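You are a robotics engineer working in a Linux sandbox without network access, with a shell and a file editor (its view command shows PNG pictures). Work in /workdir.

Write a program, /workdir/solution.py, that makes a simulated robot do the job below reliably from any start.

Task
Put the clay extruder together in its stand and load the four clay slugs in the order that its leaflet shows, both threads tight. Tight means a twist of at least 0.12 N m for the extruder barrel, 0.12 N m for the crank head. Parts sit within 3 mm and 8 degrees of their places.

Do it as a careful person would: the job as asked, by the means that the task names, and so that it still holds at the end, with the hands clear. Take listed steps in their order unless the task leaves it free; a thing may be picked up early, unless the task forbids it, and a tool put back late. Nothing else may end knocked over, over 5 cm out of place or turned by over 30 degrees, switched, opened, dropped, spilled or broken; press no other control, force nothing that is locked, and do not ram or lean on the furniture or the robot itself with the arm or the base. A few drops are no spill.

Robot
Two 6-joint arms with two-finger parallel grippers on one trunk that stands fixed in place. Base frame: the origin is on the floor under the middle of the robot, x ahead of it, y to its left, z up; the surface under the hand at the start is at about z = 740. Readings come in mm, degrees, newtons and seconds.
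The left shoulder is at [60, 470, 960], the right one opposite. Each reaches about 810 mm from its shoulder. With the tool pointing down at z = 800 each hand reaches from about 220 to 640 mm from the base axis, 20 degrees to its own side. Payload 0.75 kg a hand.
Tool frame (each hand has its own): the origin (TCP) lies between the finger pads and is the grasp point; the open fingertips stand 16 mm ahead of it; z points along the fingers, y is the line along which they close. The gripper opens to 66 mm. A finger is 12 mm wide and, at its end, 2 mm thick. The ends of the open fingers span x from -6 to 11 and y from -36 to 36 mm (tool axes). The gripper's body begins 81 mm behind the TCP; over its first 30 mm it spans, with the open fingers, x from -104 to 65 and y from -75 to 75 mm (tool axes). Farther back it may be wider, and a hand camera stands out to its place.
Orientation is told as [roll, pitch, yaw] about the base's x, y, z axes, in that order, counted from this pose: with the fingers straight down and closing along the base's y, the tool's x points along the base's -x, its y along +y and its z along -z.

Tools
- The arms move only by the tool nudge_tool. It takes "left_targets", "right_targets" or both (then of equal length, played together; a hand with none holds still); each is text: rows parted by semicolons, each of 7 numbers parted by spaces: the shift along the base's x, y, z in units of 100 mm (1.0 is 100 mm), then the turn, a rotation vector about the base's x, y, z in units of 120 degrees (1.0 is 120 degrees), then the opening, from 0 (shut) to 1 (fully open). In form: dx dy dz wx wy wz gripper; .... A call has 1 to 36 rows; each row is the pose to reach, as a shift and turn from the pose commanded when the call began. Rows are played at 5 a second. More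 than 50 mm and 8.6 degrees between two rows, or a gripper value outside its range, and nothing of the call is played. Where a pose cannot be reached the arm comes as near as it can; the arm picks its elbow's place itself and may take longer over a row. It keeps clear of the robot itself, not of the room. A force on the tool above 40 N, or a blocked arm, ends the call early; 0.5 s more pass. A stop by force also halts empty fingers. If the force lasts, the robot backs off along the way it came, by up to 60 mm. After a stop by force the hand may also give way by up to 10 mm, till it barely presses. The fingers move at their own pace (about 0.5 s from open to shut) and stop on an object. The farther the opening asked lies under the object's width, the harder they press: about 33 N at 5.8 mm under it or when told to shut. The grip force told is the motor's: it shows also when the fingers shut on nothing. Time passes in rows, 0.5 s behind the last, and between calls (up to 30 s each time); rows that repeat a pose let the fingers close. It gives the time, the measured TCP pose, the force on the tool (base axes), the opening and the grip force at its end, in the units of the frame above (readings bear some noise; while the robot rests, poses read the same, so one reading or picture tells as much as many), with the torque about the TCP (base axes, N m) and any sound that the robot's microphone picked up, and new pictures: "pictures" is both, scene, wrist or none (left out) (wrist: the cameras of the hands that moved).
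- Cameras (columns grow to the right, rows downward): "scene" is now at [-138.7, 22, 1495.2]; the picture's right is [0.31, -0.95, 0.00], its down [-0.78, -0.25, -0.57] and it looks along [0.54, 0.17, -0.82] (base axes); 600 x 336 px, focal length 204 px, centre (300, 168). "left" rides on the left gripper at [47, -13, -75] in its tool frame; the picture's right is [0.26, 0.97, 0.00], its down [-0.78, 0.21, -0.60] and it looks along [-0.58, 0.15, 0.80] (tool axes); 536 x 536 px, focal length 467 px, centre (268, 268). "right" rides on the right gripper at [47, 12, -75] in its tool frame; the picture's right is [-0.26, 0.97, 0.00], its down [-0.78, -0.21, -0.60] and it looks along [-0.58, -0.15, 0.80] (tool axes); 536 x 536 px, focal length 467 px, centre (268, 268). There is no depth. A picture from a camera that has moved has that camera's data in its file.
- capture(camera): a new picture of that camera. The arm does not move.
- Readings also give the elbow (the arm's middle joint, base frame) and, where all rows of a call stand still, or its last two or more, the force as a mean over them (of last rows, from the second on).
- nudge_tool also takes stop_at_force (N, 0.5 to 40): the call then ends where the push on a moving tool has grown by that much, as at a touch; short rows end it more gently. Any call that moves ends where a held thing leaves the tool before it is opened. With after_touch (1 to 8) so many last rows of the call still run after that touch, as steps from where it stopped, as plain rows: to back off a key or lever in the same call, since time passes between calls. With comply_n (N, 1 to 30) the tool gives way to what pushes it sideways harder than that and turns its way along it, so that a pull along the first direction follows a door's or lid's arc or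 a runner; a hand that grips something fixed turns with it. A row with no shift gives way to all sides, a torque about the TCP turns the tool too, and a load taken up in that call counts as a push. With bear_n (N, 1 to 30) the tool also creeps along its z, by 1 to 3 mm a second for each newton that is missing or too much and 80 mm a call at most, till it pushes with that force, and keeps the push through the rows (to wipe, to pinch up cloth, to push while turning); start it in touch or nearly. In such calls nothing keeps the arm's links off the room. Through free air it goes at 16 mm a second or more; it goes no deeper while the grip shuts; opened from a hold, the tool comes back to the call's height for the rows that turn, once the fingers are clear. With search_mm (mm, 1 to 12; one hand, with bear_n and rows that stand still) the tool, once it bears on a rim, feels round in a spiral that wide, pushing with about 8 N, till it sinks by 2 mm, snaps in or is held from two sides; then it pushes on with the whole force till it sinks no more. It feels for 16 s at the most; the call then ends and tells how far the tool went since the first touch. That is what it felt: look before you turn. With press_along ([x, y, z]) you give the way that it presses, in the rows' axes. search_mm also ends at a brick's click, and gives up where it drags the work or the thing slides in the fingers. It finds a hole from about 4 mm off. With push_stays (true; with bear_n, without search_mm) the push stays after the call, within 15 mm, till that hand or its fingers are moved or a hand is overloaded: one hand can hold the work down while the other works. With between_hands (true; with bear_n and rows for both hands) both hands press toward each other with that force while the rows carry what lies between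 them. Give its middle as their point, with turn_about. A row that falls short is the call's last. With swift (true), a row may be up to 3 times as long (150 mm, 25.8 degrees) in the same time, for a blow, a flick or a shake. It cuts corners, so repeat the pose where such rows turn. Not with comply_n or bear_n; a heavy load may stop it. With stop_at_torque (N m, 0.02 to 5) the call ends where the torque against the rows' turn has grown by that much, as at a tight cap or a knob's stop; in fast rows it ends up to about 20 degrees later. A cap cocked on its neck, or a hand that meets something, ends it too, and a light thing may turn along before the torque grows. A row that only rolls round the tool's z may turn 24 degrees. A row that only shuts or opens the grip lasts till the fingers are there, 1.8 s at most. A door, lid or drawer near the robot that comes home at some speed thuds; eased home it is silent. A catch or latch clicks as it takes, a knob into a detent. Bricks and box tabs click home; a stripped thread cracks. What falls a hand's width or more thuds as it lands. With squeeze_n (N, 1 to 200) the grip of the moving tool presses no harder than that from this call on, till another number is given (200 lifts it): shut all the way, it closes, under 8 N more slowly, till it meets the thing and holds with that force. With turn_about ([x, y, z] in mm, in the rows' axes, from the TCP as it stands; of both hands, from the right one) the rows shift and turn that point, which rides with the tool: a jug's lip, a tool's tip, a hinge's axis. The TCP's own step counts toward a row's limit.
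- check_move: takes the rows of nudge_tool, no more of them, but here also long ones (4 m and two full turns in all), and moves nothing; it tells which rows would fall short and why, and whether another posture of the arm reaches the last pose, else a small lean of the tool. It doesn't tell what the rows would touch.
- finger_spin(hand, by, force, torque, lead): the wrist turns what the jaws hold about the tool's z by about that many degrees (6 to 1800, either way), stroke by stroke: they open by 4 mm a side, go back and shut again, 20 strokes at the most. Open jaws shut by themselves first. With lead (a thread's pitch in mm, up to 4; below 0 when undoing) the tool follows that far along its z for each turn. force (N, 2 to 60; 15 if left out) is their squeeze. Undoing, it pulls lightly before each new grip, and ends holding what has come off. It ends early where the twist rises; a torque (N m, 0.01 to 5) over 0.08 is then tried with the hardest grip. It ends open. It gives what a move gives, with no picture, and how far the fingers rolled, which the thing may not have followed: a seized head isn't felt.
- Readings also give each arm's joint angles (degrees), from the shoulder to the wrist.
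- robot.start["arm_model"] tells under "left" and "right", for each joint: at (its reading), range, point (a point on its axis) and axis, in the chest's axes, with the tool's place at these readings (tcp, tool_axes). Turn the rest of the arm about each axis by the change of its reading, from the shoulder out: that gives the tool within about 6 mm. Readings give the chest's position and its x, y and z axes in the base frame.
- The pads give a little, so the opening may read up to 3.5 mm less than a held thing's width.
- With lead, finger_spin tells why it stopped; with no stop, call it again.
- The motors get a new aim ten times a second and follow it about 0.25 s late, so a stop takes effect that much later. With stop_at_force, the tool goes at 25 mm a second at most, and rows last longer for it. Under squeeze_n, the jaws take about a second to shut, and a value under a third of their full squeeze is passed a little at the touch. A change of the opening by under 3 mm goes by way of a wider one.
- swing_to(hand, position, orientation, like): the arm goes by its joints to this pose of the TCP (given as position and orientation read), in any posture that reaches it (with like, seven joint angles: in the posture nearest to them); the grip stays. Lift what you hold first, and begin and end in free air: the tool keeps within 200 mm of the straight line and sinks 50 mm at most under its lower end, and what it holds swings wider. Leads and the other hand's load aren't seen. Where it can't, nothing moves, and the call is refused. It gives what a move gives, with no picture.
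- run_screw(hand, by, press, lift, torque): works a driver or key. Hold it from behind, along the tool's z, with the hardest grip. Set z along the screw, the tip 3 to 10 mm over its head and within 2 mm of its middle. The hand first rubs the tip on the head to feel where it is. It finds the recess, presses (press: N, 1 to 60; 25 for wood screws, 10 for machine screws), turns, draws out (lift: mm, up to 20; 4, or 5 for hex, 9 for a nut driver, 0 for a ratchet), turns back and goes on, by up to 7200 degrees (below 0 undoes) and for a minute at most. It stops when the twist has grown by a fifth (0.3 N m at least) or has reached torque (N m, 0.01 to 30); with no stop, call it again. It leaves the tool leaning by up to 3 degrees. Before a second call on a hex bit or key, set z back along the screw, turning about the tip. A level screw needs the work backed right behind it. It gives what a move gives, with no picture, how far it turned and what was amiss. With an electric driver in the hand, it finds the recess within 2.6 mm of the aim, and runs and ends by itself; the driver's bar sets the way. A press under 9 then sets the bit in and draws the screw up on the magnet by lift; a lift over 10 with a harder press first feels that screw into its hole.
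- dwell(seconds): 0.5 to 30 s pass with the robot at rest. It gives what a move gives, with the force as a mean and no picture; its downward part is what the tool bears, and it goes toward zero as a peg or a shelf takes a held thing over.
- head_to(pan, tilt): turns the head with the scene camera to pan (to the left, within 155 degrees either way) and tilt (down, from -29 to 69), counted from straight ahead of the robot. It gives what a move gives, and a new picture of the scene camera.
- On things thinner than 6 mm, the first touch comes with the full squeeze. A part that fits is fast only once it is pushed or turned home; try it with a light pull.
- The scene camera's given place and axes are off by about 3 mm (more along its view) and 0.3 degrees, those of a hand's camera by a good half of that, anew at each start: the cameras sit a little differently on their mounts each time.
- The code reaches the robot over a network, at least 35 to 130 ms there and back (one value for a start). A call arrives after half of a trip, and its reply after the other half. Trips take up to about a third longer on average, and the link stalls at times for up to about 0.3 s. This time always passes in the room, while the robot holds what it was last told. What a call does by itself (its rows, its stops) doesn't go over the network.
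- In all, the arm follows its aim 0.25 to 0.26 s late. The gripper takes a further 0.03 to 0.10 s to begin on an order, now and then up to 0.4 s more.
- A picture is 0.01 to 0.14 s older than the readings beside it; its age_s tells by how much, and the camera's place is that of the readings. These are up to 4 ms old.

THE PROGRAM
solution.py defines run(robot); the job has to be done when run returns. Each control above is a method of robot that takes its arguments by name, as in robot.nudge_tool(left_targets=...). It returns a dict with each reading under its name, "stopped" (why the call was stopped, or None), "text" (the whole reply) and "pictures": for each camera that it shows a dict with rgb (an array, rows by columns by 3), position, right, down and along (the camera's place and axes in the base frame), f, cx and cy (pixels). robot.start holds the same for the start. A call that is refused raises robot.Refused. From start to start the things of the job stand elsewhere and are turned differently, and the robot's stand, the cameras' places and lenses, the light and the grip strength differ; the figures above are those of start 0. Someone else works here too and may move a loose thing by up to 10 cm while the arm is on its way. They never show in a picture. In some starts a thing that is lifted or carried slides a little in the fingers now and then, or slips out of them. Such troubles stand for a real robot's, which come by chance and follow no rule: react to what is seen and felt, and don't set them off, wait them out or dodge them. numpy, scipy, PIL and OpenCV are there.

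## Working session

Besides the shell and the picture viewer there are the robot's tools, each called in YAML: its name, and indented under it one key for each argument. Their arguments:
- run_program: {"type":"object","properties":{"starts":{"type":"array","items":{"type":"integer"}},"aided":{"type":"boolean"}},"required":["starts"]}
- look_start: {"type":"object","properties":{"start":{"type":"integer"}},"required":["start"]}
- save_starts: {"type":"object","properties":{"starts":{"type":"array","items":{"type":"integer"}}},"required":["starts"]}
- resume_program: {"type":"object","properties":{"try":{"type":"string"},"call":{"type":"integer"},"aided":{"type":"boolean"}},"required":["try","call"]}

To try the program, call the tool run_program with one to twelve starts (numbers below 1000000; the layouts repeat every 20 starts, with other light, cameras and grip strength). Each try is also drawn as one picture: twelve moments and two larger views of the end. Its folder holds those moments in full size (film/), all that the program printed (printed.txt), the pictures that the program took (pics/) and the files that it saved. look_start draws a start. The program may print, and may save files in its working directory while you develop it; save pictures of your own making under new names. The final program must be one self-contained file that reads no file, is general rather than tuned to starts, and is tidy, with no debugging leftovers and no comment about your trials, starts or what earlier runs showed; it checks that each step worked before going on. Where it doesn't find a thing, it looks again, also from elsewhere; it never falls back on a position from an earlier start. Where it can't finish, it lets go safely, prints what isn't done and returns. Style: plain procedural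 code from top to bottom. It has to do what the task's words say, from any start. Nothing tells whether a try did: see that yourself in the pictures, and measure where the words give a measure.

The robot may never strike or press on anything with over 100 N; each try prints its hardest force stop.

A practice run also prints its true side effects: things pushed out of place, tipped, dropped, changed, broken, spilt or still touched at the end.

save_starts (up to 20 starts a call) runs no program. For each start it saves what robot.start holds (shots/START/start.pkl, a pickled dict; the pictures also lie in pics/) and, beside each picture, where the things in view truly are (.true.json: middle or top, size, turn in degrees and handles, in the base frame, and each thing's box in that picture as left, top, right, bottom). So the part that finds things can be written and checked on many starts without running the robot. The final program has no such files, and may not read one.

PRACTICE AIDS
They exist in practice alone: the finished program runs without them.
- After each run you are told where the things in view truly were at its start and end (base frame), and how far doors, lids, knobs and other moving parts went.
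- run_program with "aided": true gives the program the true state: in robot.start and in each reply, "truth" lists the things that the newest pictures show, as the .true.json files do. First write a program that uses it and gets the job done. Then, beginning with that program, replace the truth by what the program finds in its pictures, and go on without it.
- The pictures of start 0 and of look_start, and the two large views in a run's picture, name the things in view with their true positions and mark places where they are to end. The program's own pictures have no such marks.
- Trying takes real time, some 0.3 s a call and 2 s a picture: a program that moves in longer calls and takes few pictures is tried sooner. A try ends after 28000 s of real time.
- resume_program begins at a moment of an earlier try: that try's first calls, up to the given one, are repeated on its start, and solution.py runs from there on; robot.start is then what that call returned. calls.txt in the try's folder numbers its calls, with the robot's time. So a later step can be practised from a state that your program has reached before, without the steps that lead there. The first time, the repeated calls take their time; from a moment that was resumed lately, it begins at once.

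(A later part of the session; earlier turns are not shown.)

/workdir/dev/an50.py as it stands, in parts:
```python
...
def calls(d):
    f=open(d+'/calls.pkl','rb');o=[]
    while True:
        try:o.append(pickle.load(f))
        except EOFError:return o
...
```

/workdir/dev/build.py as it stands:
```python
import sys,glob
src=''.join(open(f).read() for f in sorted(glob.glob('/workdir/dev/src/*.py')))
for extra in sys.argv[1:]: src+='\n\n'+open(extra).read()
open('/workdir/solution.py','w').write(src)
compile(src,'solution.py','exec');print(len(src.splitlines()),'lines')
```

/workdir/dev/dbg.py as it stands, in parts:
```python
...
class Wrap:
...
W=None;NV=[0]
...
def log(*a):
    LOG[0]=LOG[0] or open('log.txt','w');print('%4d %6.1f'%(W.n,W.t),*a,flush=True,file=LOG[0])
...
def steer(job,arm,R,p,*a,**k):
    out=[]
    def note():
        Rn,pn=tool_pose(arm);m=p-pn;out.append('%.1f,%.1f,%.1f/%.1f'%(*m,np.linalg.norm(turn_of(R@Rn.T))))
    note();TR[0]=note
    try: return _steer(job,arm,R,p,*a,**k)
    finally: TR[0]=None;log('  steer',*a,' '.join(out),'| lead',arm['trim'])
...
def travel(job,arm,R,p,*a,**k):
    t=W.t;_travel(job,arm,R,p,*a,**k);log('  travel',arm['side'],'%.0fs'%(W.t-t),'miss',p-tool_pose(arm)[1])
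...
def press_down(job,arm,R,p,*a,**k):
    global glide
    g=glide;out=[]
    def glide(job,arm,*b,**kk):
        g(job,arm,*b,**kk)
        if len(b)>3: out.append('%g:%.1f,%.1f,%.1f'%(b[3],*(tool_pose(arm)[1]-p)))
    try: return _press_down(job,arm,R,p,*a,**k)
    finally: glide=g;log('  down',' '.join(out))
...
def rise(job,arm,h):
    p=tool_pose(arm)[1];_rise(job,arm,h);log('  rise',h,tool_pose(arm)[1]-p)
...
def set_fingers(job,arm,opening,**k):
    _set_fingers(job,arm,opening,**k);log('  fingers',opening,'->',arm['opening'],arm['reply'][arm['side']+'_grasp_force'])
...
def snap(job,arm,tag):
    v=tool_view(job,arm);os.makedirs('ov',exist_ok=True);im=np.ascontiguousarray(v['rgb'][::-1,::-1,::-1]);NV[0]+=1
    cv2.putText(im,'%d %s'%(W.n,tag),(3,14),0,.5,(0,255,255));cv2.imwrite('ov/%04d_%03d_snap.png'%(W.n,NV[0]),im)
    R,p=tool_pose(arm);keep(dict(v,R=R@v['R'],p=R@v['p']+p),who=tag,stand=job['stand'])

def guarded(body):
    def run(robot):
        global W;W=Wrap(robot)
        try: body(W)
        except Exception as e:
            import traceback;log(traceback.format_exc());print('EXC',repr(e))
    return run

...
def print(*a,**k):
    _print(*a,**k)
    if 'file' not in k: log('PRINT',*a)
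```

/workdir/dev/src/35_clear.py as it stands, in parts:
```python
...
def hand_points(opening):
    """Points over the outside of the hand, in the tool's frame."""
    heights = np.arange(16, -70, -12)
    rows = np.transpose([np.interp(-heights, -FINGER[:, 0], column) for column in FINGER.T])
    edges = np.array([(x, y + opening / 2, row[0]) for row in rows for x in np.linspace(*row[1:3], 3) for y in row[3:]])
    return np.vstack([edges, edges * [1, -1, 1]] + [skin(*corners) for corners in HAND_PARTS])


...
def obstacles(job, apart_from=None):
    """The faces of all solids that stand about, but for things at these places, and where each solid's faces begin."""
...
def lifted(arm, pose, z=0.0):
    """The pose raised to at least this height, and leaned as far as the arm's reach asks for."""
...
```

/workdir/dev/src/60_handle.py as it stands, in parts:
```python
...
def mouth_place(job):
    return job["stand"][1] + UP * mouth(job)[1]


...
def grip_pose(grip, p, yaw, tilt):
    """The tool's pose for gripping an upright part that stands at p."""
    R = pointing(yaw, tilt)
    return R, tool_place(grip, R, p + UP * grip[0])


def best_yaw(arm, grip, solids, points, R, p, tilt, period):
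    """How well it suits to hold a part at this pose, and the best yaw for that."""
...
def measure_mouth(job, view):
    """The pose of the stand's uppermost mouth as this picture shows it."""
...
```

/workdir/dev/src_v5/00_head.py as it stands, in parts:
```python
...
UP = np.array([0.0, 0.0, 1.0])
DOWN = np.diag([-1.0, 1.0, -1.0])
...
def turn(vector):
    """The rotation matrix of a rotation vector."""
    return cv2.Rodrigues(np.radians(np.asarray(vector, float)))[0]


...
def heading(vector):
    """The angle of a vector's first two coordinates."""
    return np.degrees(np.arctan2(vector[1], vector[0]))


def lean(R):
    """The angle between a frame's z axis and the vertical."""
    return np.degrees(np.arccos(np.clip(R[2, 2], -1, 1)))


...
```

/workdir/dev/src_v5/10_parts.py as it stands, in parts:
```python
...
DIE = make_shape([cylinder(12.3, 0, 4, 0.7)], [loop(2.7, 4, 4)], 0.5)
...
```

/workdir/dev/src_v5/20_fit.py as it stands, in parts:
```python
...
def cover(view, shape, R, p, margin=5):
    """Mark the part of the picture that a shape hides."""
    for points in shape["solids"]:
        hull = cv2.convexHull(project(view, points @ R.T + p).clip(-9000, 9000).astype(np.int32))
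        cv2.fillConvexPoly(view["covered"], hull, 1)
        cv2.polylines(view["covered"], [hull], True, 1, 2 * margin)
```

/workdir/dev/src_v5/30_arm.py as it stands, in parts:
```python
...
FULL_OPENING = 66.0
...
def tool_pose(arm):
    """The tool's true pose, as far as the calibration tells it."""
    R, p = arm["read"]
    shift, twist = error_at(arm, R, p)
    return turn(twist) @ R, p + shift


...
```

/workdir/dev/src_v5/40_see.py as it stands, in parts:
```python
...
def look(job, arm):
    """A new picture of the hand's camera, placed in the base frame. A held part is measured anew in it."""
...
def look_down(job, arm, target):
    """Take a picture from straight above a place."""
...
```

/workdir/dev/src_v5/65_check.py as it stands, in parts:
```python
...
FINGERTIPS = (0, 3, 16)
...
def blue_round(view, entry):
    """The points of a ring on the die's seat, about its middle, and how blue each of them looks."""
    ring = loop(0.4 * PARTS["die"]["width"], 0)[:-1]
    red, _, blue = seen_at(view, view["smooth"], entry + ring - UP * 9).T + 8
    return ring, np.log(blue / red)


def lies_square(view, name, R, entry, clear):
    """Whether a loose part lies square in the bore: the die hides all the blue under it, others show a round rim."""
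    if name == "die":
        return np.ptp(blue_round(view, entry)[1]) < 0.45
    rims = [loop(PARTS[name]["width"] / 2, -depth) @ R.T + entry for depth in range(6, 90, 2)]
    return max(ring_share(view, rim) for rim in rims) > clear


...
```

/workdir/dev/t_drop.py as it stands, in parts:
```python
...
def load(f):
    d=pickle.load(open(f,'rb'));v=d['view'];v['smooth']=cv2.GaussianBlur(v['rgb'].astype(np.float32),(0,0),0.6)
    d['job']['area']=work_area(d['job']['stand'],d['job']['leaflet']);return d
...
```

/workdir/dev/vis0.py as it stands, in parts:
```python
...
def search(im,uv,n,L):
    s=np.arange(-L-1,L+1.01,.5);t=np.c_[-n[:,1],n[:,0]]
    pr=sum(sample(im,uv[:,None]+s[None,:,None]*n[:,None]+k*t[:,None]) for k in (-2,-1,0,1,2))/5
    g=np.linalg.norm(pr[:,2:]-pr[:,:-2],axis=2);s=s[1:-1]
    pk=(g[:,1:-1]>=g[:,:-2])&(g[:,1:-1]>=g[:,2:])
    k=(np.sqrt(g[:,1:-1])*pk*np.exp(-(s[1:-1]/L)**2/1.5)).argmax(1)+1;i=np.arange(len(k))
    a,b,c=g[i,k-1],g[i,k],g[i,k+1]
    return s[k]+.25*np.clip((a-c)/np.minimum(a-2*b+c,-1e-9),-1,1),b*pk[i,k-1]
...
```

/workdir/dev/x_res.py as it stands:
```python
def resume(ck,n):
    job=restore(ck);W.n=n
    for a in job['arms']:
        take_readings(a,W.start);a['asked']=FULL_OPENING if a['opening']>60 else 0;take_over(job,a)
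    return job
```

```bash
cd /workdir && cat > dev/x4.py <<'EOF'
def status(job,arm,tag):
    view=look_down(job,arm,mouth_place(job));R,entry=measure_mouth(job,view);ring,blue=blue_round(view,entry)
    print(tag,'call',W.n,'square',lies_square(view,'die',R,entry,0.3),'ptp %.2f low %.0f'%(np.ptp(blue),heading(blue@ring)))
    return lies_square(view,'die',R,entry,0.3),heading(blue@ring)
def push(job,arm,low,r0,r1,z1,hardest):
    entry=mouth_place(job);solids,points=obstacles(job,entry),hand_points(FULL_OPENING);F=turn(UP*low)
    choices=[(*best_yaw(arm,FINGERTIPS,solids,points,F,entry+UP*25,tilt,180),tilt) for tilt in range(0,45,4)]
    s,yaw,tilt=max(choices,key=lambda c:c[0]-c[2]/8);print('  push',s,yaw,tilt,'low',low)
    travel(job,arm,*lifted(arm,grip_pose(FINGERTIPS,entry+UP*35,yaw,tilt)))
    entry=measure_mouth(job,look(job,arm))[1]
    set_fingers(job,arm,0,squeeze_n=10)
    steer(job,arm,*grip_pose(FINGERTIPS,entry+F@[-r0,0,12],yaw,tilt),0.7,3)
    g=press_down(job,arm,*grip_pose(FINGERTIPS,entry+F@[-r0,0,-4],yaw,tilt),hardest);print('  contact z %.1f'%(g-4));snap(job,arm,'p')
    if r1!=r0:
        for k in np.linspace(0,1,4)[1:]:
            glide(job,arm,*grip_pose(FINGERTIPS,entry+F@[-(r0+(r1-r0)*k),0,g-4+(z1-g+4)*k],yaw,tilt),2.0,hardest)
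            R,p=tool_pose(arm);print('   at',F.T@(p+R@[3,0,16]-entry))
        snap(job,arm,'q')
    rise(job,arm,35);set_fingers(job,arm,FULL_OPENING)
def start():
    job=resume('/workdir/runs/046_start351/ck/0056_die.pkl',77);job['put_in'].append('die');job['working']=arm=job['arms'][1];return job,arm
def body(robot):
    job,arm=start()
    ok,low=status(job,arm,'start')
    for a in TRIALS:
        push(job,arm,low,*a);ok,low=status(job,arm,str(a))
        if ok: break
TRIALS=[(10,10,0,4),(10,10,0,16),(11,4,-6,4),(11,4,-6,10)]
run=guarded(body)
EOF
python3 dev/build.py dev/dbg.py dev/x_res.py dev/x4.py
```

```text
1994 lines
```

resume_program:
  try: "046_start351"
  call: 77

```text
start 351: the program ran to its end; ended at 249 s after 38 calls; force stops 1, the hardest at 40 N; side effects: ex die is still touched; picture: runs/047_start351/film.png
truly, at the start (base frame, mm): extruder nozzle middle [492.0, -127.0, 749.0], turned -9.0 degrees; die disc middle [311.0, -198.0, 757.0], turned -105.0 degrees; purple clay slug middle [279.0, 29.0, 747.0], turned 128.0 degrees; white clay slug middle [280.0, -107.0, 747.0], turned 89.0 degrees; brass piston middle [490.0, -177.0, 748.0], turned -103.0 degrees; extruder barrel middle [417.0, 118.0, 783.0], turned -132.0 degrees; crank head middle [489.0, 43.0, 779.0], turned -140.0 degrees; label middle [343.0, 273.0, 802.0], turned -90.0 degrees; label stand middle [345.0, 273.0, 771.0], turned -90.0 degrees; extruder stand middle [375.0, -65.0, 765.0], turned -90.0 degrees; die rest middle [311.0, -198.0, 747.0], turned -105.0 degrees; pink mailer right inner wall middle [293.0, 363.0, 741.0], turned to -0.0 degrees (shut 90.0, open 0.0); pink mailer right outer wall middle [293.0, 425.0, 741.0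], turned to -0.0 degrees (shut 90.0, open 0.0); pink mailer right back ear middle [371.0, 434.0, 741.0], turned to 0.0 degrees (shut 90.0, open 0.0); oval teal stone middle [315.0, -385.0, 745.0], turned -90.0 degrees; pink mailer right front ear middle [215.0, 434.0, 741.0], turned to -0.0 degrees (shut 90.0, open 0.0)
truly, at the end (base frame, mm): extruder nozzle middle [375.0, -65.0, 791.0], turned -30.0 degrees; die disc middle [374.0, -67.0, 793.0], turned -82.0 degrees; brass piston middle [490.0, -177.0, 748.0], turned -103.0 degrees; extruder barrel middle [417.0, 118.0, 783.0], turned -132.0 degrees; crank head middle [489.0, 43.0, 779.0], turned -140.0 degrees; extruder stand middle [375.0, -65.0, 765.0], turned -90.0 degrees; die rest middle [311.0, -198.0, 747.0], turned -105.0 degrees; pink mailer right back ear middle [371.0, 434.0, 741.0], turned to 0.0 degrees (shut 90.0, open 0.0); pink mailer right outer wall middle [293.0, 425.0, 741.0], turned to -0.0 degrees (shut 90.0, open 0.0); pink mailer back wall middle [373.0, 535.0, 741.0], turned to -0.0 degrees (shut 90.0, open 0.0); pink mailer middle [293.0, 535.0, 741.0], turned -90.0 degrees; label middle [343.0, 273.0, 802.0], turned -90.0 degrees; pink mailer right inner wall middle [293.0, 363.0, 741.0], turned to -0.0 degrees (shut 90.0, open 0.0); extruder leaflet middle [666.0, -114.0, 873.0], turned -96.0 degrees; pink mailer right lid wing middle [453.0, 441.0, 741.0], turned to 0.0 degrees (shut 90.0, open 0.0); pink mailer right front ear middle [215.0, 434.0, 741.0], turned to -0.0 degrees (shut 90.0, open 0.0)
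truly, parts that move: pink mailer right inner wall turns from 90 (shut) to 0 (open) degrees: -0 at the start, -0 to -0 on the way, -0 at the end; pink mailer right outer wall turns from 90 (shut) to 0 (open) degrees: -0 at the start, -0 to -0 on the way, -0 at the end; pink mailer right back ear turns from 90 (shut) to 0 (open) degrees: 0 at the start, 0 to 0 on the way, 0 at the end; pink mailer right front ear turns from 90 (shut) to 0 (open) degrees: -0 at the start, -0 to -0 on the way, -0 at the end; pink mailer back wall turns from 90 (shut) to 0 (open) degrees: -0 at the start, -0 to -0 on the way, -0 at the end; pink mailer right lid wing turns from 90 (shut) to 0 (open) degrees: 0 at the start, 0 to 0 on the way, 0 at the end; pink mailer front wall turns from 90 (shut) to 0 (open) degrees: 0 at the start, 0 to 0 on the way, 0 at the end; pink mailer lid turns from 90 (shut) to 0 (open) degrees: -0 at the start, -0 to -0 on the way, -0 at the end
start call 81 square False ptp 1.10 low 62
  push 9.10190967558773 -28.42692062744385 0 low 61.57307937255615
  contact z -0.3
(10, 10, 0, 4) call 99 square False ptp 1.11 low 58
  push 9.062399434073246 -31.982842363747466 0 low 58.017157636252534
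EXC Trouble('the right arm was stopped: stopped in row 3 (right hand): the force on the tool passed its limit at 40 N (the readings are from after the stop); the commanded pose is now the measured one')
```

```bash
cd /workdir && grep -v '  fit ' runs/047_start351/log.txt | cut -c1-200 | tail -22; sed -i 's/^TRIALS=.*/TRIALS=[(10,3,-6,1),(12,3,-3,0.5),(11,3,-6,4)]/' dev/x4.py && python3 dev/build.py dev/dbg.py dev/x_res.py dev/x4.py; cat > dev/snaps.py <<'EOF'
import sys,glob,cv2,numpy as np
fs=sorted(glob.glob('runs/%s*/ov/*.png'%sys.argv[1]));fs=[f for f in fs if any(k in f for k in sys.argv[2].split(','))];T=[]
for f in fs:
    im=cv2.imread(f)
    if 'snap' in f: im=(255*(im/255.)**.6).astype(np.uint8);t=im[:18,:150].copy();im=im[190:430,150:390];im=cv2.resize(im,(380,380),interpolation=cv2.INTER_CUBIC);im[:18,:150]=t
    T.append(cv2.resize(im,(380,380)))
cols=4
while len(T)%cols:T.append(T[0]*0)
cv2.imwrite('view/tmp.png',np.vstack([np.hstack(T[k:k+cols]) for k in range(0,len(T),cols)]))
EOF
```

```text
  File "solution.py", line 1978, in push
    g=press_down(job,arm,*grip_pose(FINGERTIPS,entry+F@[-r0,0,-4],yaw,tilt),hardest);print('  contact z %.1f'%(g-4));snap(job,arm,'p')
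  File "solution.py", line 1911, in press_down
    try: return _press_down(job,arm,R,p,*a,**k)
                ~~~~~~~~~~~^^^^^^^^^^^^^^^^^^^^
  File "solution.py", line 665, in press_down
    glide(job, arm, R, p + UP * max(gap - 4, 0), 2.0, press)
    ~~~~~^^^^^^^^^^^^^^^^^^^^^^^^^^^^^^^^^^^^^^^^^^^^^^^^^^^
  File "solution.py", line 1909, in glide
    g(job,arm,*b,**kk)
    ~^^^^^^^^^^^^^^^^^
  File "solution.py", line 640, in glide
    move(job, arm, commands(arm, straight(tool_pose(arm), (R, p), step), press))
    ~~~~^^^^^^^^^^^^^^^^^^^^^^^^^^^^^^^^^^^^^^^^^^^^^^^^^^^^^^^^^^^^^^^^^^^^^^^^
  File "solution.py", line 1863, in move
    _move(job,arm,poses,*a,**k)
    ~~~~~^^^^^^^^^^^^^^^^^^^^^^
  File "solution.py", line 598, in move
    raise Trouble(f"the {arm['side']} arm was stopped: {stopped}")
<run_path>.Trouble: the right arm was stopped: stopped in row 3 (right hand): the force on the tool passed its limit at 40 N (the readings are from after the stop); the commanded pose is now the measu

 115  249.3 PRINT EXC Trouble('the right arm was stopped: stopped in row 3 (right hand): the force on the tool passed its limit at 40 N (the readings are from after the stop); the commanded pose is no
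1994 lines
```

resume_program:
  try: "046_start351"
  call: 77

```text
start 351: the program ran to its end; ended at 301 s after 66 calls; force stops 1, the hardest at 40 N; side effects: ex die is still touched; picture: runs/048_start351/film.png
truly, at the start (base frame, mm): extruder nozzle middle [492.0, -127.0, 749.0], turned -9.0 degrees; die disc middle [311.0, -198.0, 757.0], turned -105.0 degrees; purple clay slug middle [279.0, 29.0, 747.0], turned 128.0 degrees; white clay slug middle [280.0, -107.0, 747.0], turned 89.0 degrees; brass piston middle [490.0, -177.0, 748.0], turned -103.0 degrees; extruder barrel middle [417.0, 118.0, 783.0], turned -132.0 degrees; crank head middle [489.0, 43.0, 779.0], turned -140.0 degrees; label middle [343.0, 273.0, 802.0], turned -90.0 degrees; label stand middle [345.0, 273.0, 771.0], turned -90.0 degrees; extruder stand middle [375.0, -65.0, 765.0], turned -90.0 degrees; die rest middle [311.0, -198.0, 747.0], turned -105.0 degrees; pink mailer right inner wall middle [293.0, 363.0, 741.0], turned to -0.0 degrees (shut 90.0, open 0.0); pink mailer right outer wall middle [293.0, 425.0, 741.0], turned to -0.0 degrees (shut 90.0, open 0.0); pink mailer right back ear middle [371.0, 434.0, 741.0], turned to 0.0 degrees (shut 90.0, open 0.0); oval teal stone middle [315.0, -385.0, 745.0], turned -90.0 degrees; pink mailer right front ear middle [215.0, 434.0, 741.0], turned to -0.0 degrees (shut 90.0, open 0.0)
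truly, at the end (base frame, mm): extruder nozzle middle [375.0, -65.0, 791.0], turned -30.0 degrees; die disc middle [374.0, -67.0, 793.0], turned -81.0 degrees; brass piston middle [490.0, -177.0, 748.0], turned -103.0 degrees; extruder barrel middle [417.0, 118.0, 783.0], turned -132.0 degrees; crank head middle [489.0, 43.0, 779.0], turned -140.0 degrees; extruder stand middle [375.0, -65.0, 765.0], turned -90.0 degrees; die rest middle [311.0, -198.0, 747.0], turned -105.0 degrees; pink mailer right back ear middle [371.0, 434.0, 741.0], turned to 0.0 degrees (shut 90.0, open 0.0); pink mailer right outer wall middle [293.0, 425.0, 741.0], turned to -0.0 degrees (shut 90.0, open 0.0); pink mailer back wall middle [373.0, 535.0, 741.0], turned to -0.0 degrees (shut 90.0, open 0.0); pink mailer middle [293.0, 535.0, 741.0], turned -90.0 degrees; label middle [343.0, 273.0, 802.0], turned -90.0 degrees; pink mailer right inner wall middle [293.0, 363.0, 741.0], turned to -0.0 degrees (shut 90.0, open 0.0); pink mailer right lid wing middle [453.0, 441.0, 741.0], turned to 0.0 degrees (shut 90.0, open 0.0); extruder leaflet middle [666.0, -114.0, 873.0], turned -96.0 degrees; pink mailer right front ear middle [215.0, 434.0, 741.0], turned to -0.0 degrees (shut 90.0, open 0.0)
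truly, parts that move: pink mailer right inner wall turns from 90 (shut) to 0 (open) degrees: -0 at the start, -0 to -0 on the way, -0 at the end; pink mailer right outer wall turns from 90 (shut) to 0 (open) degrees: -0 at the start, -0 to -0 on the way, -0 at the end; pink mailer right back ear turns from 90 (shut) to 0 (open) degrees: 0 at the start, 0 to 0 on the way, 0 at the end; pink mailer right front ear turns from 90 (shut) to 0 (open) degrees: -0 at the start, -0 to -0 on the way, -0 at the end; pink mailer back wall turns from 90 (shut) to 0 (open) degrees: -0 at the start, -0 to -0 on the way, -0 at the end; pink mailer right lid wing turns from 90 (shut) to 0 (open) degrees: 0 at the start, 0 to 0 on the way, 0 at the end; pink mailer lid turns from 90 (shut) to 0 (open) degrees: -0 at the start, -0 to -0 on the way, -0 at the end
start call 81 square False ptp 1.08 low 60
  push 9.083610614287707 -30.07383614444595 0 low 59.92616385555404
  contact z 0.6
   at [-9.2 -0.9  1.3]
   at [-4.5 -0.5 -1.4]
   at [-1.8 -0.7 -4. ]
(10, 3, -6, 1) call 102 square False ptp 1.08 low 58
  push 9.057679103715062 -32.407672095984054 0 low 57.592327904015946
  contact z 0.5
   at [-9.8 -0.4  0.9]
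   at [-5.2 -0.6  1. ]
   at [-3.1 -0.1 -2.1]
(12, 3, -3, 0.5) call 126 square False ptp 1.07 low 56
  push 9.043275564546287 -33.70399062117383 0 low 56.29600937882616
  contact z -0.7
   at [-11.3  -0.9  -0.7]
EXC Trouble('the right arm was stopped: stopped in row 7 (right hand): the force on the tool passed its limit at 40 N (the readings are from after the stop); the commanded pose is now the measured one')
```

```bash
cd /workdir && cat > dev/x5.py <<'EOF'
def pinch(job,arm,low):
    entry=mouth_place(job);solids,points=obstacles(job,entry),hand_points(FULL_OPENING);F=turn(UP*low)
    choices=[(*best_yaw(arm,FINGERTIPS,solids,points,F,entry+UP*25,tilt,180),tilt) for tilt in range(0,45,4)]
    s,yaw,tilt=max(choices,key=lambda c:c[0]-c[2]/8);print('  pinch',s,yaw,tilt,'low',low)
    travel(job,arm,*lifted(arm,grip_pose(FINGERTIPS,entry+UP*35,yaw,tilt)))
    entry=measure_mouth(job,look(job,arm))[1]
    def at(tag):
        R,p=tool_pose(arm);print('   ',tag,F.T@(p+R@[3,0,16]-entry),arm['opening'],arm['reply']['right_force']);snap(job,arm,tag)
    arm['asked']=28
    steer(job,arm,*grip_pose(FINGERTIPS,entry+UP*8,yaw,tilt),0.7,3)
    g=press_down(job,arm,*grip_pose(FINGERTIPS,entry-UP*3,yaw,tilt),0.5);at('down')
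    for o in (22,16,9):
        set_fingers(job,arm,o,squeeze_n=10);at('o%d'%o)
    g=press_down(job,arm,*grip_pose(FINGERTIPS,entry+UP*1,yaw,tilt),0.5);at('down')
    set_fingers(job,arm,0,squeeze_n=15);at('shut')
    rise(job,arm,30);at('up')
def body(robot):
    job,arm=start()
    ok,low=status(job,arm,'start')
    pinch(job,arm,low)
run=guarded(body)
EOF
python3 dev/build.py dev/dbg.py dev/x_res.py dev/x4.py dev/x5.py
```

```text
2017 lines
```

resume_program:
  try: "046_start351"
  call: 77

```text
start 351: the program ran to its end; ended at 206 s after 22 calls; force stops 0; side effects: none; picture: runs/049_start351/film.png
truly, at the start (base frame, mm): extruder nozzle middle [492.0, -127.0, 749.0], turned -9.0 degrees; die disc middle [311.0, -198.0, 757.0], turned -105.0 degrees; purple clay slug middle [279.0, 29.0, 747.0], turned 128.0 degrees; white clay slug middle [280.0, -107.0, 747.0], turned 89.0 degrees; brass piston middle [490.0, -177.0, 748.0], turned -103.0 degrees; extruder barrel middle [417.0, 118.0, 783.0], turned -132.0 degrees; crank head middle [489.0, 43.0, 779.0], turned -140.0 degrees; label middle [343.0, 273.0, 802.0], turned -90.0 degrees; label stand middle [345.0, 273.0, 771.0], turned -90.0 degrees; extruder stand middle [375.0, -65.0, 765.0], turned -90.0 degrees; die rest middle [311.0, -198.0, 747.0], turned -105.0 degrees; pink mailer right inner wall middle [293.0, 363.0, 741.0], turned to -0.0 degrees (shut 90.0, open 0.0); pink mailer right outer wall middle [293.0, 425.0, 741.0], turned to -0.0 degrees (shut 90.0, open 0.0); pink mailer right back ear middle [371.0, 434.0, 741.0], turned to 0.0 degrees (shut 90.0, open 0.0); oval teal stone middle [315.0, -385.0, 745.0], turned -90.0 degrees; pink mailer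 right front ear middle [215.0, 434.0, 741.0], turned to -0.0 degrees (shut 90.0, open 0.0)
truly, at the end (base frame, mm): extruder nozzle middle [375.0, -65.0, 791.0], turned -30.0 degrees; die disc middle [374.0, -67.0, 793.0], turned -79.0 degrees; brass piston middle [490.0, -177.0, 748.0], turned -103.0 degrees; extruder barrel middle [417.0, 118.0, 783.0], turned -132.0 degrees; crank head middle [489.0, 43.0, 779.0], turned -140.0 degrees; extruder stand middle [375.0, -65.0, 765.0], turned -90.0 degrees; die rest middle [311.0, -198.0, 747.0], turned -105.0 degrees; pink mailer right back ear middle [371.0, 434.0, 741.0], turned to 0.0 degrees (shut 90.0, open 0.0); pink mailer right outer wall middle [293.0, 425.0, 741.0], turned to -0.0 degrees (shut 90.0, open 0.0); pink mailer back wall middle [373.0, 535.0, 741.0], turned to -0.0 degrees (shut 90.0, open 0.0); pink mailer middle [293.0, 535.0, 741.0], turned -90.0 degrees; label middle [343.0, 273.0, 802.0], turned -90.0 degrees; extruder leaflet middle [666.0, -114.0, 873.0], turned -96.0 degrees; pink mailer right inner wall middle [293.0, 363.0, 741.0], turned to -0.0 degrees (shut 90.0, open 0.0); pink mailer right lid wing middle [453.0, 441.0, 741.0], turned to 0.0 degrees (shut 90.0, open 0.0); pink mailer right front ear middle [215.0, 434.0, 741.0], turned to -0.0 degrees (shut 90.0, open 0.0)
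truly, parts that move: pink mailer right inner wall turns from 90 (shut) to 0 (open) degrees: -0 at the start, -0 to -0 on the way, -0 at the end; pink mailer right outer wall turns from 90 (shut) to 0 (open) degrees: -0 at the start, -0 to -0 on the way, -0 at the end; pink mailer right back ear turns from 90 (shut) to 0 (open) degrees: 0 at the start, 0 to 0 on the way, 0 at the end; pink mailer right front ear turns from 90 (shut) to 0 (open) degrees: -0 at the start, -0 to -0 on the way, -0 at the end; pink mailer back wall turns from 90 (shut) to 0 (open) degrees: -0 at the start, -0 to -0 on the way, -0 at the end; pink mailer right lid wing turns from 90 (shut) to 0 (open) degrees: 0 at the start, 0 to 0 on the way, 0 at the end; pink mailer lid turns from 90 (shut) to 0 (open) degrees: -0 at the start, -0 to -0 on the way, -0 at the end
start call 81 square False ptp 1.08 low 60
  pinch 9.087953930728556 -29.682937664769554 0 low 60.31706233523044
    down [-0.5 -1.1 -0.5] 28.3 [-2.3, -2.1, 3.6]
    o22 [-0.6 -1.4 -0.4] 22.3 [-0.9, -0.5, 1.1]
    o16 [-1.9 -1.7 -0.3] 17.3 [-5.2, -7.2, 2.1]
    o9 [-4.2 -2.2 -0.2] 10.5 [-6.8, -10.9, 6.7]
    down [-4.2 -2.2 -0.1] 10.5 [-5.9, -9.6, 6.1]
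EXC Trouble('the right arm was stopped: stopped in row 2 (right hand): the held thing left the tool; the commanded pose is now the measured one')
```

```bash
cd /workdir && python3 dev/snaps.py 049 snap
```

```text
(no output)
```

View /workdir/view/tmp.png

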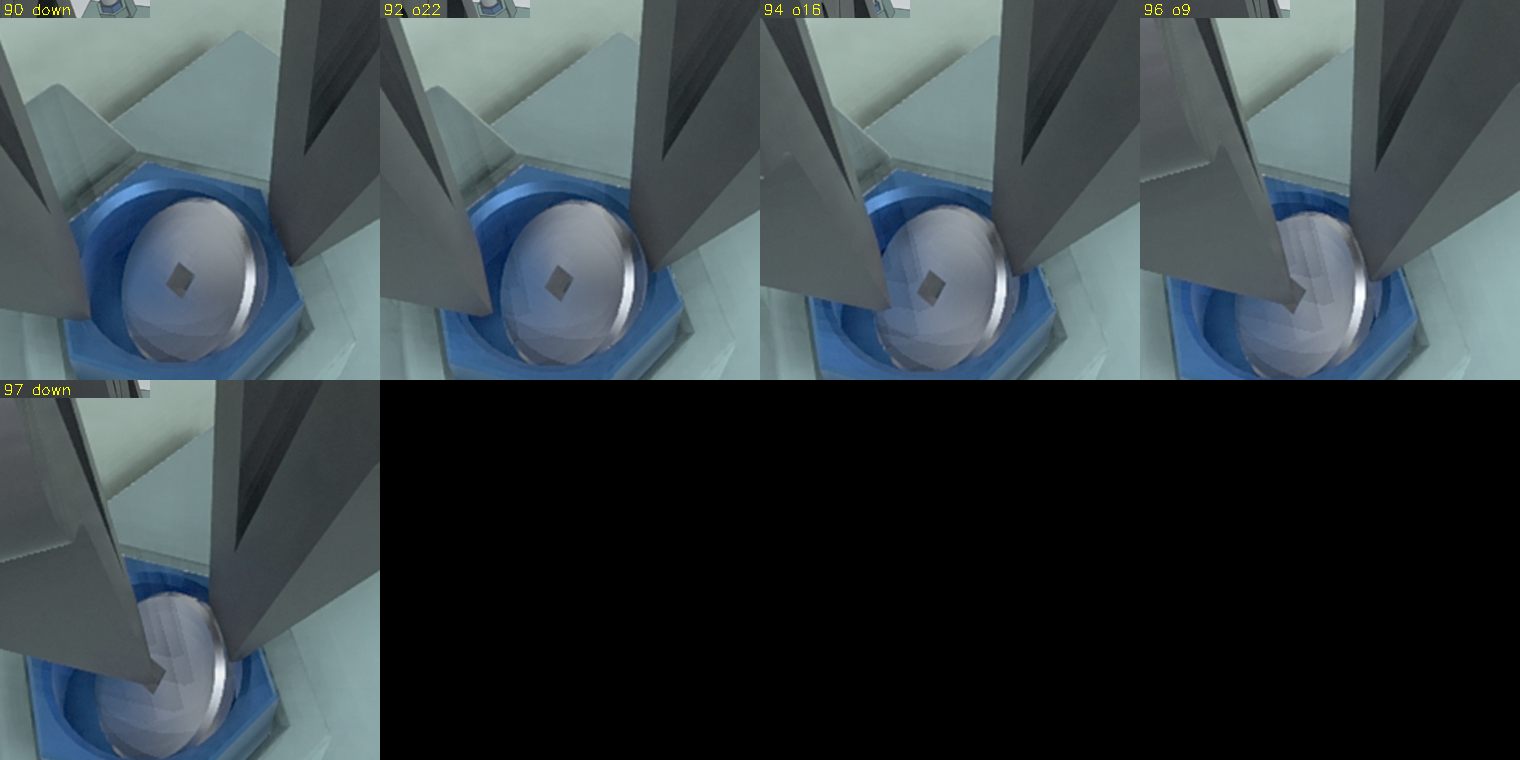

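```bash
cd /workdir && python3 - <<'EOF'
import pickle,glob
D=pickle.load(open(sorted(glob.glob('runs/045_start336/drops/*.pkl'))[1],'rb'))
for k in ('die disc','extruder nozzle','die rest'): print(D['truth'].get(k))
EOF
cat dev/src/20_fit.py
```

```text
{'name': 'die disc', 'centre': [527.0, -45.0, 742.0], 'size': [25.0, 25.0, 4.0], 'yaw': 39.0, 'tilt': 180, 'foot_top_z': [740.0, 744.0], 'n': 77}
{'name': 'extruder nozzle', 'centre': [475.0, 85.0, 791.0], 'size': [37.0, 32.0, 18.0], 'yaw': -30.0, 'tilt': 0, 'foot_top_z': [782.0, 800.0], 'n': 77}
{'name': 'die rest', 'centre': [518.0, -127.0, 747.0], 'size': [50.0, 40.0, 15.0], 'yaw': -109.0, 'tilt': 0, 'foot_top_z': [740.0, 755.0], 'n': 73}


# ---------------------------------------------------------------- fitting shapes to pictures

def project(view, points):
    """Pixel coordinates of base-frame points."""
    local = (np.asarray(points, float) - view["p"]) @ view["R"]
    return local[..., :2] / np.maximum(local[..., 2:], 1.0) * view["f"] + view["c"]


def at_height(view, pixels, z):
    """The base-frame points at height z that lie behind these pixels."""
    flat = (np.asarray(pixels, float) - view["c"]) / view["f"]
    rays = np.concatenate([flat, np.ones_like(flat[..., :1])], -1) @ view["R"].T
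    return view["p"] + rays * (z - view["p"][2]) / np.minimum(rays[..., 2:], -1e-3)


def sample(image, pixels):
    """An image's values at a two-dimensional array of pixel coordinates."""
    pixels = np.asarray(pixels, np.float32)
    return cv2.remap(image, pixels[..., 0], pixels[..., 1], cv2.INTER_LINEAR, borderMode=cv2.BORDER_REPLICATE)


def seen_at(view, image, points):
    """The values that an image of this view has at a list of base-frame points."""
    return sample(image, project(view, points)[None])[0]


def visible(view, pixels):
    """Which pixels lie inside the picture and are not covered by the hand or its load."""
    rows, columns = view["covered"].shape
    u, v = np.round(pixels).astype(int).T
    inside = (u > 3) & (v > 3) & (u < columns - 4) & (v < rows - 4)
    return inside & (view["covered"][np.clip(v, 0, rows - 1), np.clip(u, 0, columns - 1)] == 0)


def outlines(view, shape, R, p):
    """The lines of a shape that may show as edges: each solid's silhouette, then the creases."""
    lines = []
    for points in shape["solids"]:
        order = cv2.convexHull(project(view, points @ R.T + p).astype(np.float32), returnPoints=False)[:, 0]
        lines.append(points[np.append(order, order[0])])
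    return lines + shape["creases"]


def edge_points(view, shape, R, p, spacing=4.0):
    """Visible points along a shape's edges: in its own frame, in pixels, their normals, and their lines."""
    points, normals, owners = [], [], []
    for owner, line in enumerate(outlines(view, shape, R, p)):
        steps = np.diff(project(view, line @ R.T + p), axis=0)
        lengths = np.linalg.norm(steps, axis=1) + 1e-9
        ends = np.cumsum(lengths)
        along = np.arange(spacing / 2, min(ends[-1], 4000.0), spacing)
        k = np.searchsorted(ends, along)
        points.append(line[k + 1] - (line[k + 1] - line[k]) * ((ends[k] - along) / lengths[k])[:, None])
        normals.append(steps[k][:, ::-1] * [1, -1] / lengths[k, None])
        owners.append(np.full(len(k), owner))
    points, normals, owners = np.vstack(points), np.vstack(normals), np.concatenate(owners)
    pixels = project(view, points @ R.T + p)
    keep = visible(view, pixels)
    points, pixels, normals, owners = points[keep], pixels[keep], normals[keep], owners[keep]
    to_eye = R.T @ (view["p"] - p) - points
    keep = np.ones(len(points), bool)
    for planes in shape["planes"]:
        facing = to_eye @ planes[:, :3].T
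        cross = -(points @ planes[:, :3].T + planes[:, 3] + 0.15) / np.where(np.abs(facing) < 1e-9, 1e-9, facing)
        keep &= np.where(facing < 0, cross, 0).max(1).clip(0) >= np.where(facing >= 0, cross, 1).min(1)
    return points[keep], pixels[keep], normals[keep], owners[keep]


def edge_profiles(view, pixels, normals, reach):
    """Offsets along each normal, and how clear an edge lies at each of them (0 to 1)."""
    offsets = np.arange(-reach - 1.5, reach + 1.6, 0.5)
    line = pixels[:, None] + offsets[None, :, None] * normals[:, None]
    sideways = normals[:, None, ::-1] * [1, -1]
    colour = sum(sample(view["smooth"], line + k * sideways) for k in (-1.5, 0.0, 1.5)) / 3
    change = np.linalg.norm(colour[:, 4:] - colour[:, :-4], axis=2)
    before, middle, after = change[:, :-2], change[:, 1:-1], change[:, 2:]
    peak = (middle >= before) & (middle > after)
    shift = 0.25 * (before - after) / np.minimum(before - 2 * middle + after, -1e-6)
    contrast = middle / (colour[:, 3:-3].mean(2) + 25)
    return offsets[3:-3] + np.where(peak, shift, 0), peak * contrast ** 2 / (contrast ** 2 + 0.12 ** 2)


def best_shift(view, pixels, normals, reach):
    """The shift in pixels that lays the most edge points on edges."""
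    _, clear = edge_profiles(view, pixels, normals, int(reach * 1.5))
    clear = cv2.GaussianBlur(clear.astype(np.float32), (11, 1), 2.5)
    grid = np.arange(-reach, reach + 0.1, 1.5)
    shifts = np.stack(np.meshgrid(grid, grid), -1).reshape(-1, 2)
    index = np.round(shifts @ normals.T * 2 + (clear.shape[1] - 1) / 2).astype(int)
    score = clear[np.arange(len(pixels)), index.clip(0, clear.shape[1] - 1)].sum(1)
    return shifts[np.argmax(score * (1 - 0.1 * (shifts ** 2).sum(1) / reach ** 2))]


def fit_shape(view, shape, R, p, spread, search=0):
    """Move a shape from the pose R, p until its edges lie on those of the picture.

    spread: how far the pose may be off (mm along, then degrees about, the base axes).
    search: how many pixels off it may be at first.
    Gives the pose, the share of edge points that met an edge, their number, and the covariance.
    """
    R_given, p_given = R, np.array(p, float)
    p = p_given.copy()
    spread = np.maximum(spread, 1e-3)
    prior = np.diag(1.0 / spread ** 2)
    result = dict(R=R, p=p, share=0.0, count=0, cov=np.linalg.inv(prior))
    for reach, widths in ((search, ()), (8, (4, 3, 2)), (5, (2, 1.5, 1)), (3, (1, 0.8, 0.7))):
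        points, pixels, normals, _ = edge_points(view, shape, R, p)
        if len(points) < 12:
            return result
        if not widths:
            if reach:
                middle = R @ points.mean(0) + p
                slope = (project(view, middle + np.diag(spread[:3])) - project(view, middle)).T
                p = p + spread[:3] * (np.linalg.pinv(slope) @ best_shift(view, pixels, normals, reach))
            continue
        offsets, clear = edge_profiles(view, pixels, normals, reach)
        for width in np.repeat(widths, 2):
            arms = points @ R.T
            local = (arms + p - view["p"]) @ view["R"]
            flat = local[:, :2] / local[:, 2:]
            moved = ((flat * view["f"] + view["c"] - pixels) * normals).sum(1)
            slope = np.c_[normals, -(flat * normals).sum(1)] * view["f"] / local[:, 2:] @ view["R"].T
            jacobian = np.c_[slope, np.radians(np.cross(arms, slope))]
            gaps = offsets - moved[:, None]
            match = clear * np.exp(-0.5 * (gaps / width) ** 2)
            total = match.sum(1) + 1e-9
            weight = total / (total + 0.25) / (4 * width ** 2)
            information = jacobian.T * weight @ jacobian + prior
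            drift = np.r_[p - p_given, turn_of(R @ R_given.T)]
            step = np.linalg.solve(information, jacobian.T @ (weight * (match * gaps).sum(1) / total) - prior @ drift)
            R, p = turn(step[3:]) @ R, p + step[:3]
    met = (clear * (np.abs(gaps) < 1.3)).max(1)
    return dict(R=R, p=p, share=float(np.minimum(2 * met, 1).mean()), count=len(points), cov=np.linalg.inv(information))


def cover(view, shape, R, p, margin=5):
    """Mark the part of the picture that a shape hides."""
    for points in shape["solids"]:
        hull = cv2.convexHull(project(view, points @ R.T + p).clip(-9000, 9000).astype(np.int32))
        cv2.fillConvexPoly(view["covered"], hull, 1)
        cv2.polylines(view["covered"], [hull], True, 1, 2 * margin)
```

```bash
cd /workdir && cat > dev/an71.py <<'EOF'
import sys,glob,re,pickle,cv2,numpy as np
from multiprocessing import Pool
np.set_printoptions(precision=1,suppress=True,linewidth=200,formatter={'float':lambda x:'%4.1f'%x})
for f in sorted(glob.glob('dev/src/*.py')): exec(open(f).read())
def loadall(f):
    out=[]
    with open(f,'rb') as h:
        try:
            while True: out.append(pickle.load(h))
        except EOFError: return out
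def one(d):
    L=open(d+'/log.txt').read().splitlines();i=[k for k,l in enumerate(L) if re.search(r'put_in +\w+ die',l)]
    if not i: return
    ns=[];entry=None
    for l in L[i[0]+1:]:
        if 'measure_load' in l and int(l.split()[0]) not in ns: ns.append(int(l.split()[0]))
        if 'line_up' in l: break
    if len(ns)!=3: return
    job=pickle.load(open(glob.glob(d+'/ck/*_die.pkl')[0],'rb'));C={c['n']:c for c in loadall(d+'/calls.pkl')};res=[]
    for n in ns[1:]:
        v=[pickle.load(open(f,'rb')) for f in sorted(glob.glob(d+'/views/%04d_*.pkl'%n))];v=[x for x in v if x['who']=='measure_load'][-1]
        v['smooth']=cv2.GaussianBlur(v['rgb'].astype(np.float32),(0,0),0.6);cover(v,DIE,v['fit']['R'],v['fit']['p']+0.3*v['fit']['R'][:,2],4)
        R,p=C[n]['true'];w=dict(v,R=R@v['R'],p=R@v['p']+p)
        try: res.append(measure_mouth(job,w)[1])
        except Trouble: return d[5:]+' trouble'
    F=turn(UP*(heading(R[:,1])-90));return '%s mouth3-mouth2 %s'%(d[5:],F.T@(res[1]-res[0])),F.T@(res[1]-res[0])
if __name__=='__main__':
    ds=[d for d in sorted(glob.glob('runs/04[0136]_start*'))];A=[]
    for r in Pool(4).map(one,ds):
        if isinstance(r,tuple): print(r[0]);A.append(r[1])
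        elif r: print(r)
    A=np.array(A);print(len(A),['%.2f'%x for x in (*A.mean(0),*A.std(0))])
EOF
nproc; OMP_NUM_THREADS=1 python3 dev/an71.py | tail -50
```

```text
2
040_start243 mouth3-mouth2 [-0.2  0.3  0.0]
040_start244 mouth3-mouth2 [ 0.1  0.0 -0.2]
040_start246 mouth3-mouth2 [-0.1  0.0  0.0]
040_start248 mouth3-mouth2 [ 0.0 -0.1 -0.6]
040_start250 mouth3-mouth2 [ 0.2  0.5 -0.1]
040_start251 mouth3-mouth2 [-0.4 -0.3 -0.9]
040_start253 mouth3-mouth2 [-0.0  0.0 -0.1]
040_start255 mouth3-mouth2 [-0.3  0.0 -0.3]
040_start256 mouth3-mouth2 [-0.1 -0.1  0.1]
040_start257 mouth3-mouth2 [ 0.2 -0.3 -0.6]
040_start259 mouth3-mouth2 [-0.0 -0.1 -0.2]
041_start260 mouth3-mouth2 [ 0.0 -0.2 -0.4]
041_start262 mouth3-mouth2 [ 0.1 -0.1 -0.0]
041_start265 mouth3-mouth2 [-0.4 -0.1  0.1]
041_start267 mouth3-mouth2 [-0.0  0.3 -0.6]
041_start269 mouth3-mouth2 [ 0.1  0.1 -0.1]
041_start272 mouth3-mouth2 [ 1.0 -0.3 -1.1]
041_start274 mouth3-mouth2 [ 0.0 -0.1  0.0]
041_start278 mouth3-mouth2 [-0.3 -0.3  0.1]
041_start283 mouth3-mouth2 [-0.1 -0.4 -0.8]
041_start286 mouth3-mouth2 [ 0.0 -0.1  0.0]
041_start291 mouth3-mouth2 [ 0.1 -0.2 -1.4]
041_start295 mouth3-mouth2 [ 0.0  0.1 -1.6]
043_start300 mouth3-mouth2 [ 0.2 -0.2 -0.7]
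043_start302 mouth3-mouth2 [ 0.0  0.0  0.1]
043_start304 mouth3-mouth2 [ 0.3  0.2 -0.1]
043_start305 mouth3-mouth2 [ 0.6  0.2 -0.6]
043_start309 mouth3-mouth2 [-0.0  0.1 -0.0]
043_start310 mouth3-mouth2 [-0.3 -0.2 -0.1]
043_start312 mouth3-mouth2 [ 0.3  0.2 -0.7]
043_start314 mouth3-mouth2 [-0.3 -0.3 -1.6]
043_start315 mouth3-mouth2 [-0.1 -0.3 -0.5]
043_start317 mouth3-mouth2 [-0.2  0.2  0.2]
043_start318 mouth3-mouth2 [-0.5  0.3  0.0]
046_start340 mouth3-mouth2 [ 0.3 -0.1 -0.6]
046_start341 mouth3-mouth2 [ 0.1 -0.0 -0.3]
046_start343 mouth3-mouth2 [ 0.0  0.2 -0.2]
046_start346 mouth3-mouth2 [-0.1  0.1 -0.1]
046_start347 mouth3-mouth2 [ 0.2 -0.2 -0.3]
046_start348 mouth3-mouth2 [ 0.0  0.1 -0.6]
046_start351 mouth3-mouth2 [ 0.2  0.2 -0.9]
046_start353 mouth3-mouth2 [-0.2 -0.0 -0.1]
046_start355 mouth3-mouth2 [-0.1 -0.0 -1.3]
046_start356 mouth3-mouth2 [ 0.1 -0.0 -0.1]
046_start358 mouth3-mouth2 [ 0.2 -0.1 -0.0]
046_start359 mouth3-mouth2 [-0.1 -0.0 -0.4]
46 ['0.02', '-0.02', '-0.38', '0.26', '0.20', '0.46']
```

```bash
cd /workdir && cat > dev/an72.py <<'EOF'
import sys,glob,re,pickle,cv2,numpy as np
np.set_printoptions(precision=1,suppress=True,linewidth=200,formatter={'float':lambda x:'%4.1f'%x})
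for f in sorted(glob.glob('dev/src/*.py')): exec(open(f).read())
def loadall(f):
    out=[]
    with open(f,'rb') as h:
        try:
            while True: out.append(pickle.load(h))
        except EOFError: return out
A=[]
for d in sorted(glob.glob('runs/04[0136]_start*')):
    L=open(d+'/log.txt').read().splitlines();m=[re.search(r'^ *(\d+).*line_up +\w+ die -> \(R\[([^\]]*)\] \[([^\]]*)\]',l) for l in L];m=[x for x in m if x]
    if not m: continue
    n=int(m[0][1]);F=turn(np.array(m[0][2].split(),float));e=np.array(m[0][3].split(),float);C={c['n']:c for c in loadall(d+'/calls.pkl')};ld=C[n]['load']
    o=[F.T@(C[k]['true'][0]@ld['p']+C[k]['true'][1]-e) for k in (n,n+1,n+2)];A.append(o)
    print(d[5:],*o,'tilt %.0f'%lean(ld['R']@DOWN),'op',C[n]['op'],'rows',C[n+2]['rows'])
A=np.array(A);print(A.mean(0),A.std(0),sep='\n')
EOF
python3 dev/an72.py
```

```text
040_start241 [ 0.2  0.6  1.1] [ 0.4  1.2  4.9] [ 0.2  1.0  3.5] tilt 7 op 23.6 rows 2
040_start243 [ 0.4 -0.0  3.5] [ 0.4  0.0  3.7] [ 0.5  0.0  3.9] tilt 13 op 23.6 rows 2
040_start244 [ 0.3 -0.5  6.2] [ 0.3 -0.3  4.8] [ 0.5 -0.4  4.5] tilt 24 op 23.6 rows 2
040_start246 [ 0.5 -0.3  3.5] [ 0.3 -0.3  3.4] [ 0.8 -0.8  3.5] tilt 23 op 23.8 rows 2
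040_start248 [ 0.3  0.1  4.0] [-1.9  0.3  2.6] [-0.5 -0.1  5.1] tilt 6 op 23.7 rows 2
040_start250 [-0.3 -0.6  4.5] [-0.2 -0.8  4.2] [ 0.4 -1.1  4.7] tilt 25 op 23.7 rows 2
040_start251 [-0.0 -0.2  3.2] [-1.0 -0.5  2.2] [-0.9 -0.5  2.4] tilt 4 op 23.5 rows 2
040_start253 [-0.3  0.1  3.3] [-0.3  0.9  3.5] [-0.2 -0.1  3.4] tilt 4 op 23.9 rows 2
040_start255 [-0.1 -0.0  2.2] [-0.2 -0.1  1.9] [-0.7  0.1  1.0] tilt 5 op 23.5 rows 2
040_start256 [-0.1 -0.4  5.8] [-0.5 -0.5  3.9] [-0.6 -0.6  3.7] tilt 33 op 23.7 rows 2
040_start257 [-0.1  0.9  4.0] [-0.1  0.7 -0.6] [ 0.0  0.7 -0.4] tilt 4 op 23.7 rows 2
040_start259 [-0.2 -0.2  4.4] [ 0.1 -0.2  5.0] [ 0.1  0.7  4.8] tilt 32 op 23.4 rows 2
041_start260 [ 0.1 -0.1  3.0] [ 0.3 -0.5  1.1] [ 0.7 -0.3  2.5] tilt 2 op 23.9 rows 2
041_start262 [ 0.3 -0.2  6.1] [-0.0 -0.4  4.1] [-0.1 -1.3  3.9] tilt 36 op 23.5 rows 2
041_start265 [ 0.6  0.0  7.3] [-0.2 -0.2  6.4] [-0.4  0.1  6.4] tilt 14 op 23.4 rows 2
041_start267 [-0.4  0.3  4.5] [-0.3  0.3  4.6] [-1.3  0.1  4.3] tilt 16 op 23.3 rows 2
041_start269 [-0.1  0.2  6.1] [ 0.8 -0.2  6.2] [ 1.5  0.2  6.7] tilt 36 op 23.5 rows 2
041_start272 [-0.3  0.2  4.0] [ 0.8  0.3  4.9] [-0.6  0.3  4.8] tilt 6 op 23.5 rows 2
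041_start274 [ 0.5 -0.2  3.8] [ 0.7 -0.1  4.1] [ 0.8  0.1  4.2] tilt 24 op 23.4 rows 2
041_start278 [ 0.3  0.2  7.2] [ 0.8  0.0  6.3] [ 0.5 -0.5  6.2] tilt 41 op 23.5 rows 2
041_start283 [-0.1  0.4  6.3] [-0.6  0.2  6.1] [-0.8  0.5  6.3] tilt 12 op 23.8 rows 2
041_start286 [ 0.3  0.0  4.1] [ 0.3  0.1  4.2] [ 0.2 -0.3  4.3] tilt 24 op 23.6 rows 2
041_start291 [ 0.2 -0.4  4.9] [-0.8 -1.1  4.1] [-0.6 -1.0  4.3] tilt 1 op 23.6 rows 2
041_start295 [-0.3  0.6  5.0] [-0.4  0.7  5.2] [-0.4  0.9  5.4] tilt 3 op 23.4 rows 2
043_start300 [-0.5 -0.1  3.9] [-1.5  0.0  2.1] [-0.2 -0.6  2.8] tilt 5 op 23.5 rows 2
043_start302 [-0.3 -0.6  5.2] [ 1.4 -0.4  9.1] [ 1.5 -1.5  9.4] tilt 36 op 23.6 rows 2
043_start304 [-0.1 -0.7  2.3] [ 1.3 -0.8  2.3] [ 0.8 -0.7  2.8] tilt 28 op 23.5 rows 2
043_start305 [-0.2  0.0  4.1] [-1.5  0.5 -0.8] [-1.5  0.6 -0.7] tilt 15 op 23.6 rows 2
043_start309 [-0.6  0.1  6.6] [-0.1  0.6  7.7] [-0.3  0.1  7.9] tilt 32 op 23.6 rows 2
043_start310 [-0.4 -0.3  2.7] [-0.3 -0.7  1.9] [-0.1 -0.4  2.2] tilt 24 op 23.6 rows 2
043_start312 [ 0.5  0.3  2.7] [ 0.7  0.3  2.8] [ 0.7  0.0  2.7] tilt 5 op 23.5 rows 2
043_start314 [ 0.4  0.6  3.7] [ 0.5  0.4  3.9] [ 0.4  0.3  4.1] tilt 20 op 23.4 rows 2
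043_start315 [-0.1  0.1  2.9] [-2.0  0.2  1.2] [-1.8  0.3  1.3] tilt 1 op 23.7 rows 2
043_start317 [-0.2  0.1  4.3] [-1.0  0.3  2.8] [-1.5  0.6  1.9] tilt 9 op 23.4 rows 2
043_start318 [ 0.5  0.1  6.7] [ 1.9 -0.7  9.1] [ 2.2  0.2  9.0] tilt 45 op 23.6 rows 2
046_start340 [ 0.2 -0.7  5.2] [ 0.8 -0.7  5.3] [ 0.8 -0.6  5.3] tilt 5 op 23.4 rows 2
046_start341 [ 0.5 -0.4  4.3] [ 0.2 -0.5  4.8] [ 0.5 -0.3  5.1] tilt 2 op 23.6 rows 2
046_start343 [-0.4 -0.0  2.2] [-1.3 -0.5  1.2] [-1.2 -0.7  1.5] tilt 12 op 23.6 rows 2
046_start346 [-0.4 -0.3  4.5] [-0.1 -0.3  4.9] [ 0.2 -0.1  5.3] tilt 22 op 23.2 rows 2
046_start347 [ 0.0  0.5  3.9] [ 0.1  0.5  4.0] [-0.3  0.5  4.6] tilt 16 op 23.9 rows 2
046_start348 [ 0.6  0.1  3.0] [ 0.2  0.0  3.5] [ 0.4  0.1  3.9] tilt 3 op 23.7 rows 2
046_start351 [ 0.0  0.3  4.9] [-1.0 -0.5  5.1] [-0.8 -0.4  5.3] tilt 5 op 23.7 rows 2
046_start353 [-0.2  0.4  3.0] [-0.6  0.5  2.3] [ 0.0  0.4  2.4] tilt 4 op 23.7 rows 2
046_start355 [-0.3  0.3  3.6] [-0.9  0.2  3.0] [-0.7  0.2  3.2] tilt 2 op 23.5 rows 2
046_start356 [-0.0 -0.5  4.4] [ 0.1 -0.5  4.5] [ 0.0 -0.6  4.4] tilt 35 op 23.7 rows 2
046_start358 [-0.0  0.6  4.8] [ 1.2  0.5  7.1] [ 1.4  0.9  7.4] tilt 40 op 23.7 rows 2
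046_start359 [-0.6  0.1  3.4] [-1.1  0.1  2.1] [-0.3 -0.3  1.4] tilt 24 op 23.6 rows 2
[[ 0.0  0.0  4.3]
 [-0.1 -0.0  4.0]
 [-0.0 -0.1  4.1]]
[[ 0.3  0.4  1.4]
 [ 0.9  0.5  2.1]
 [ 0.8  0.6  2.1]]
```

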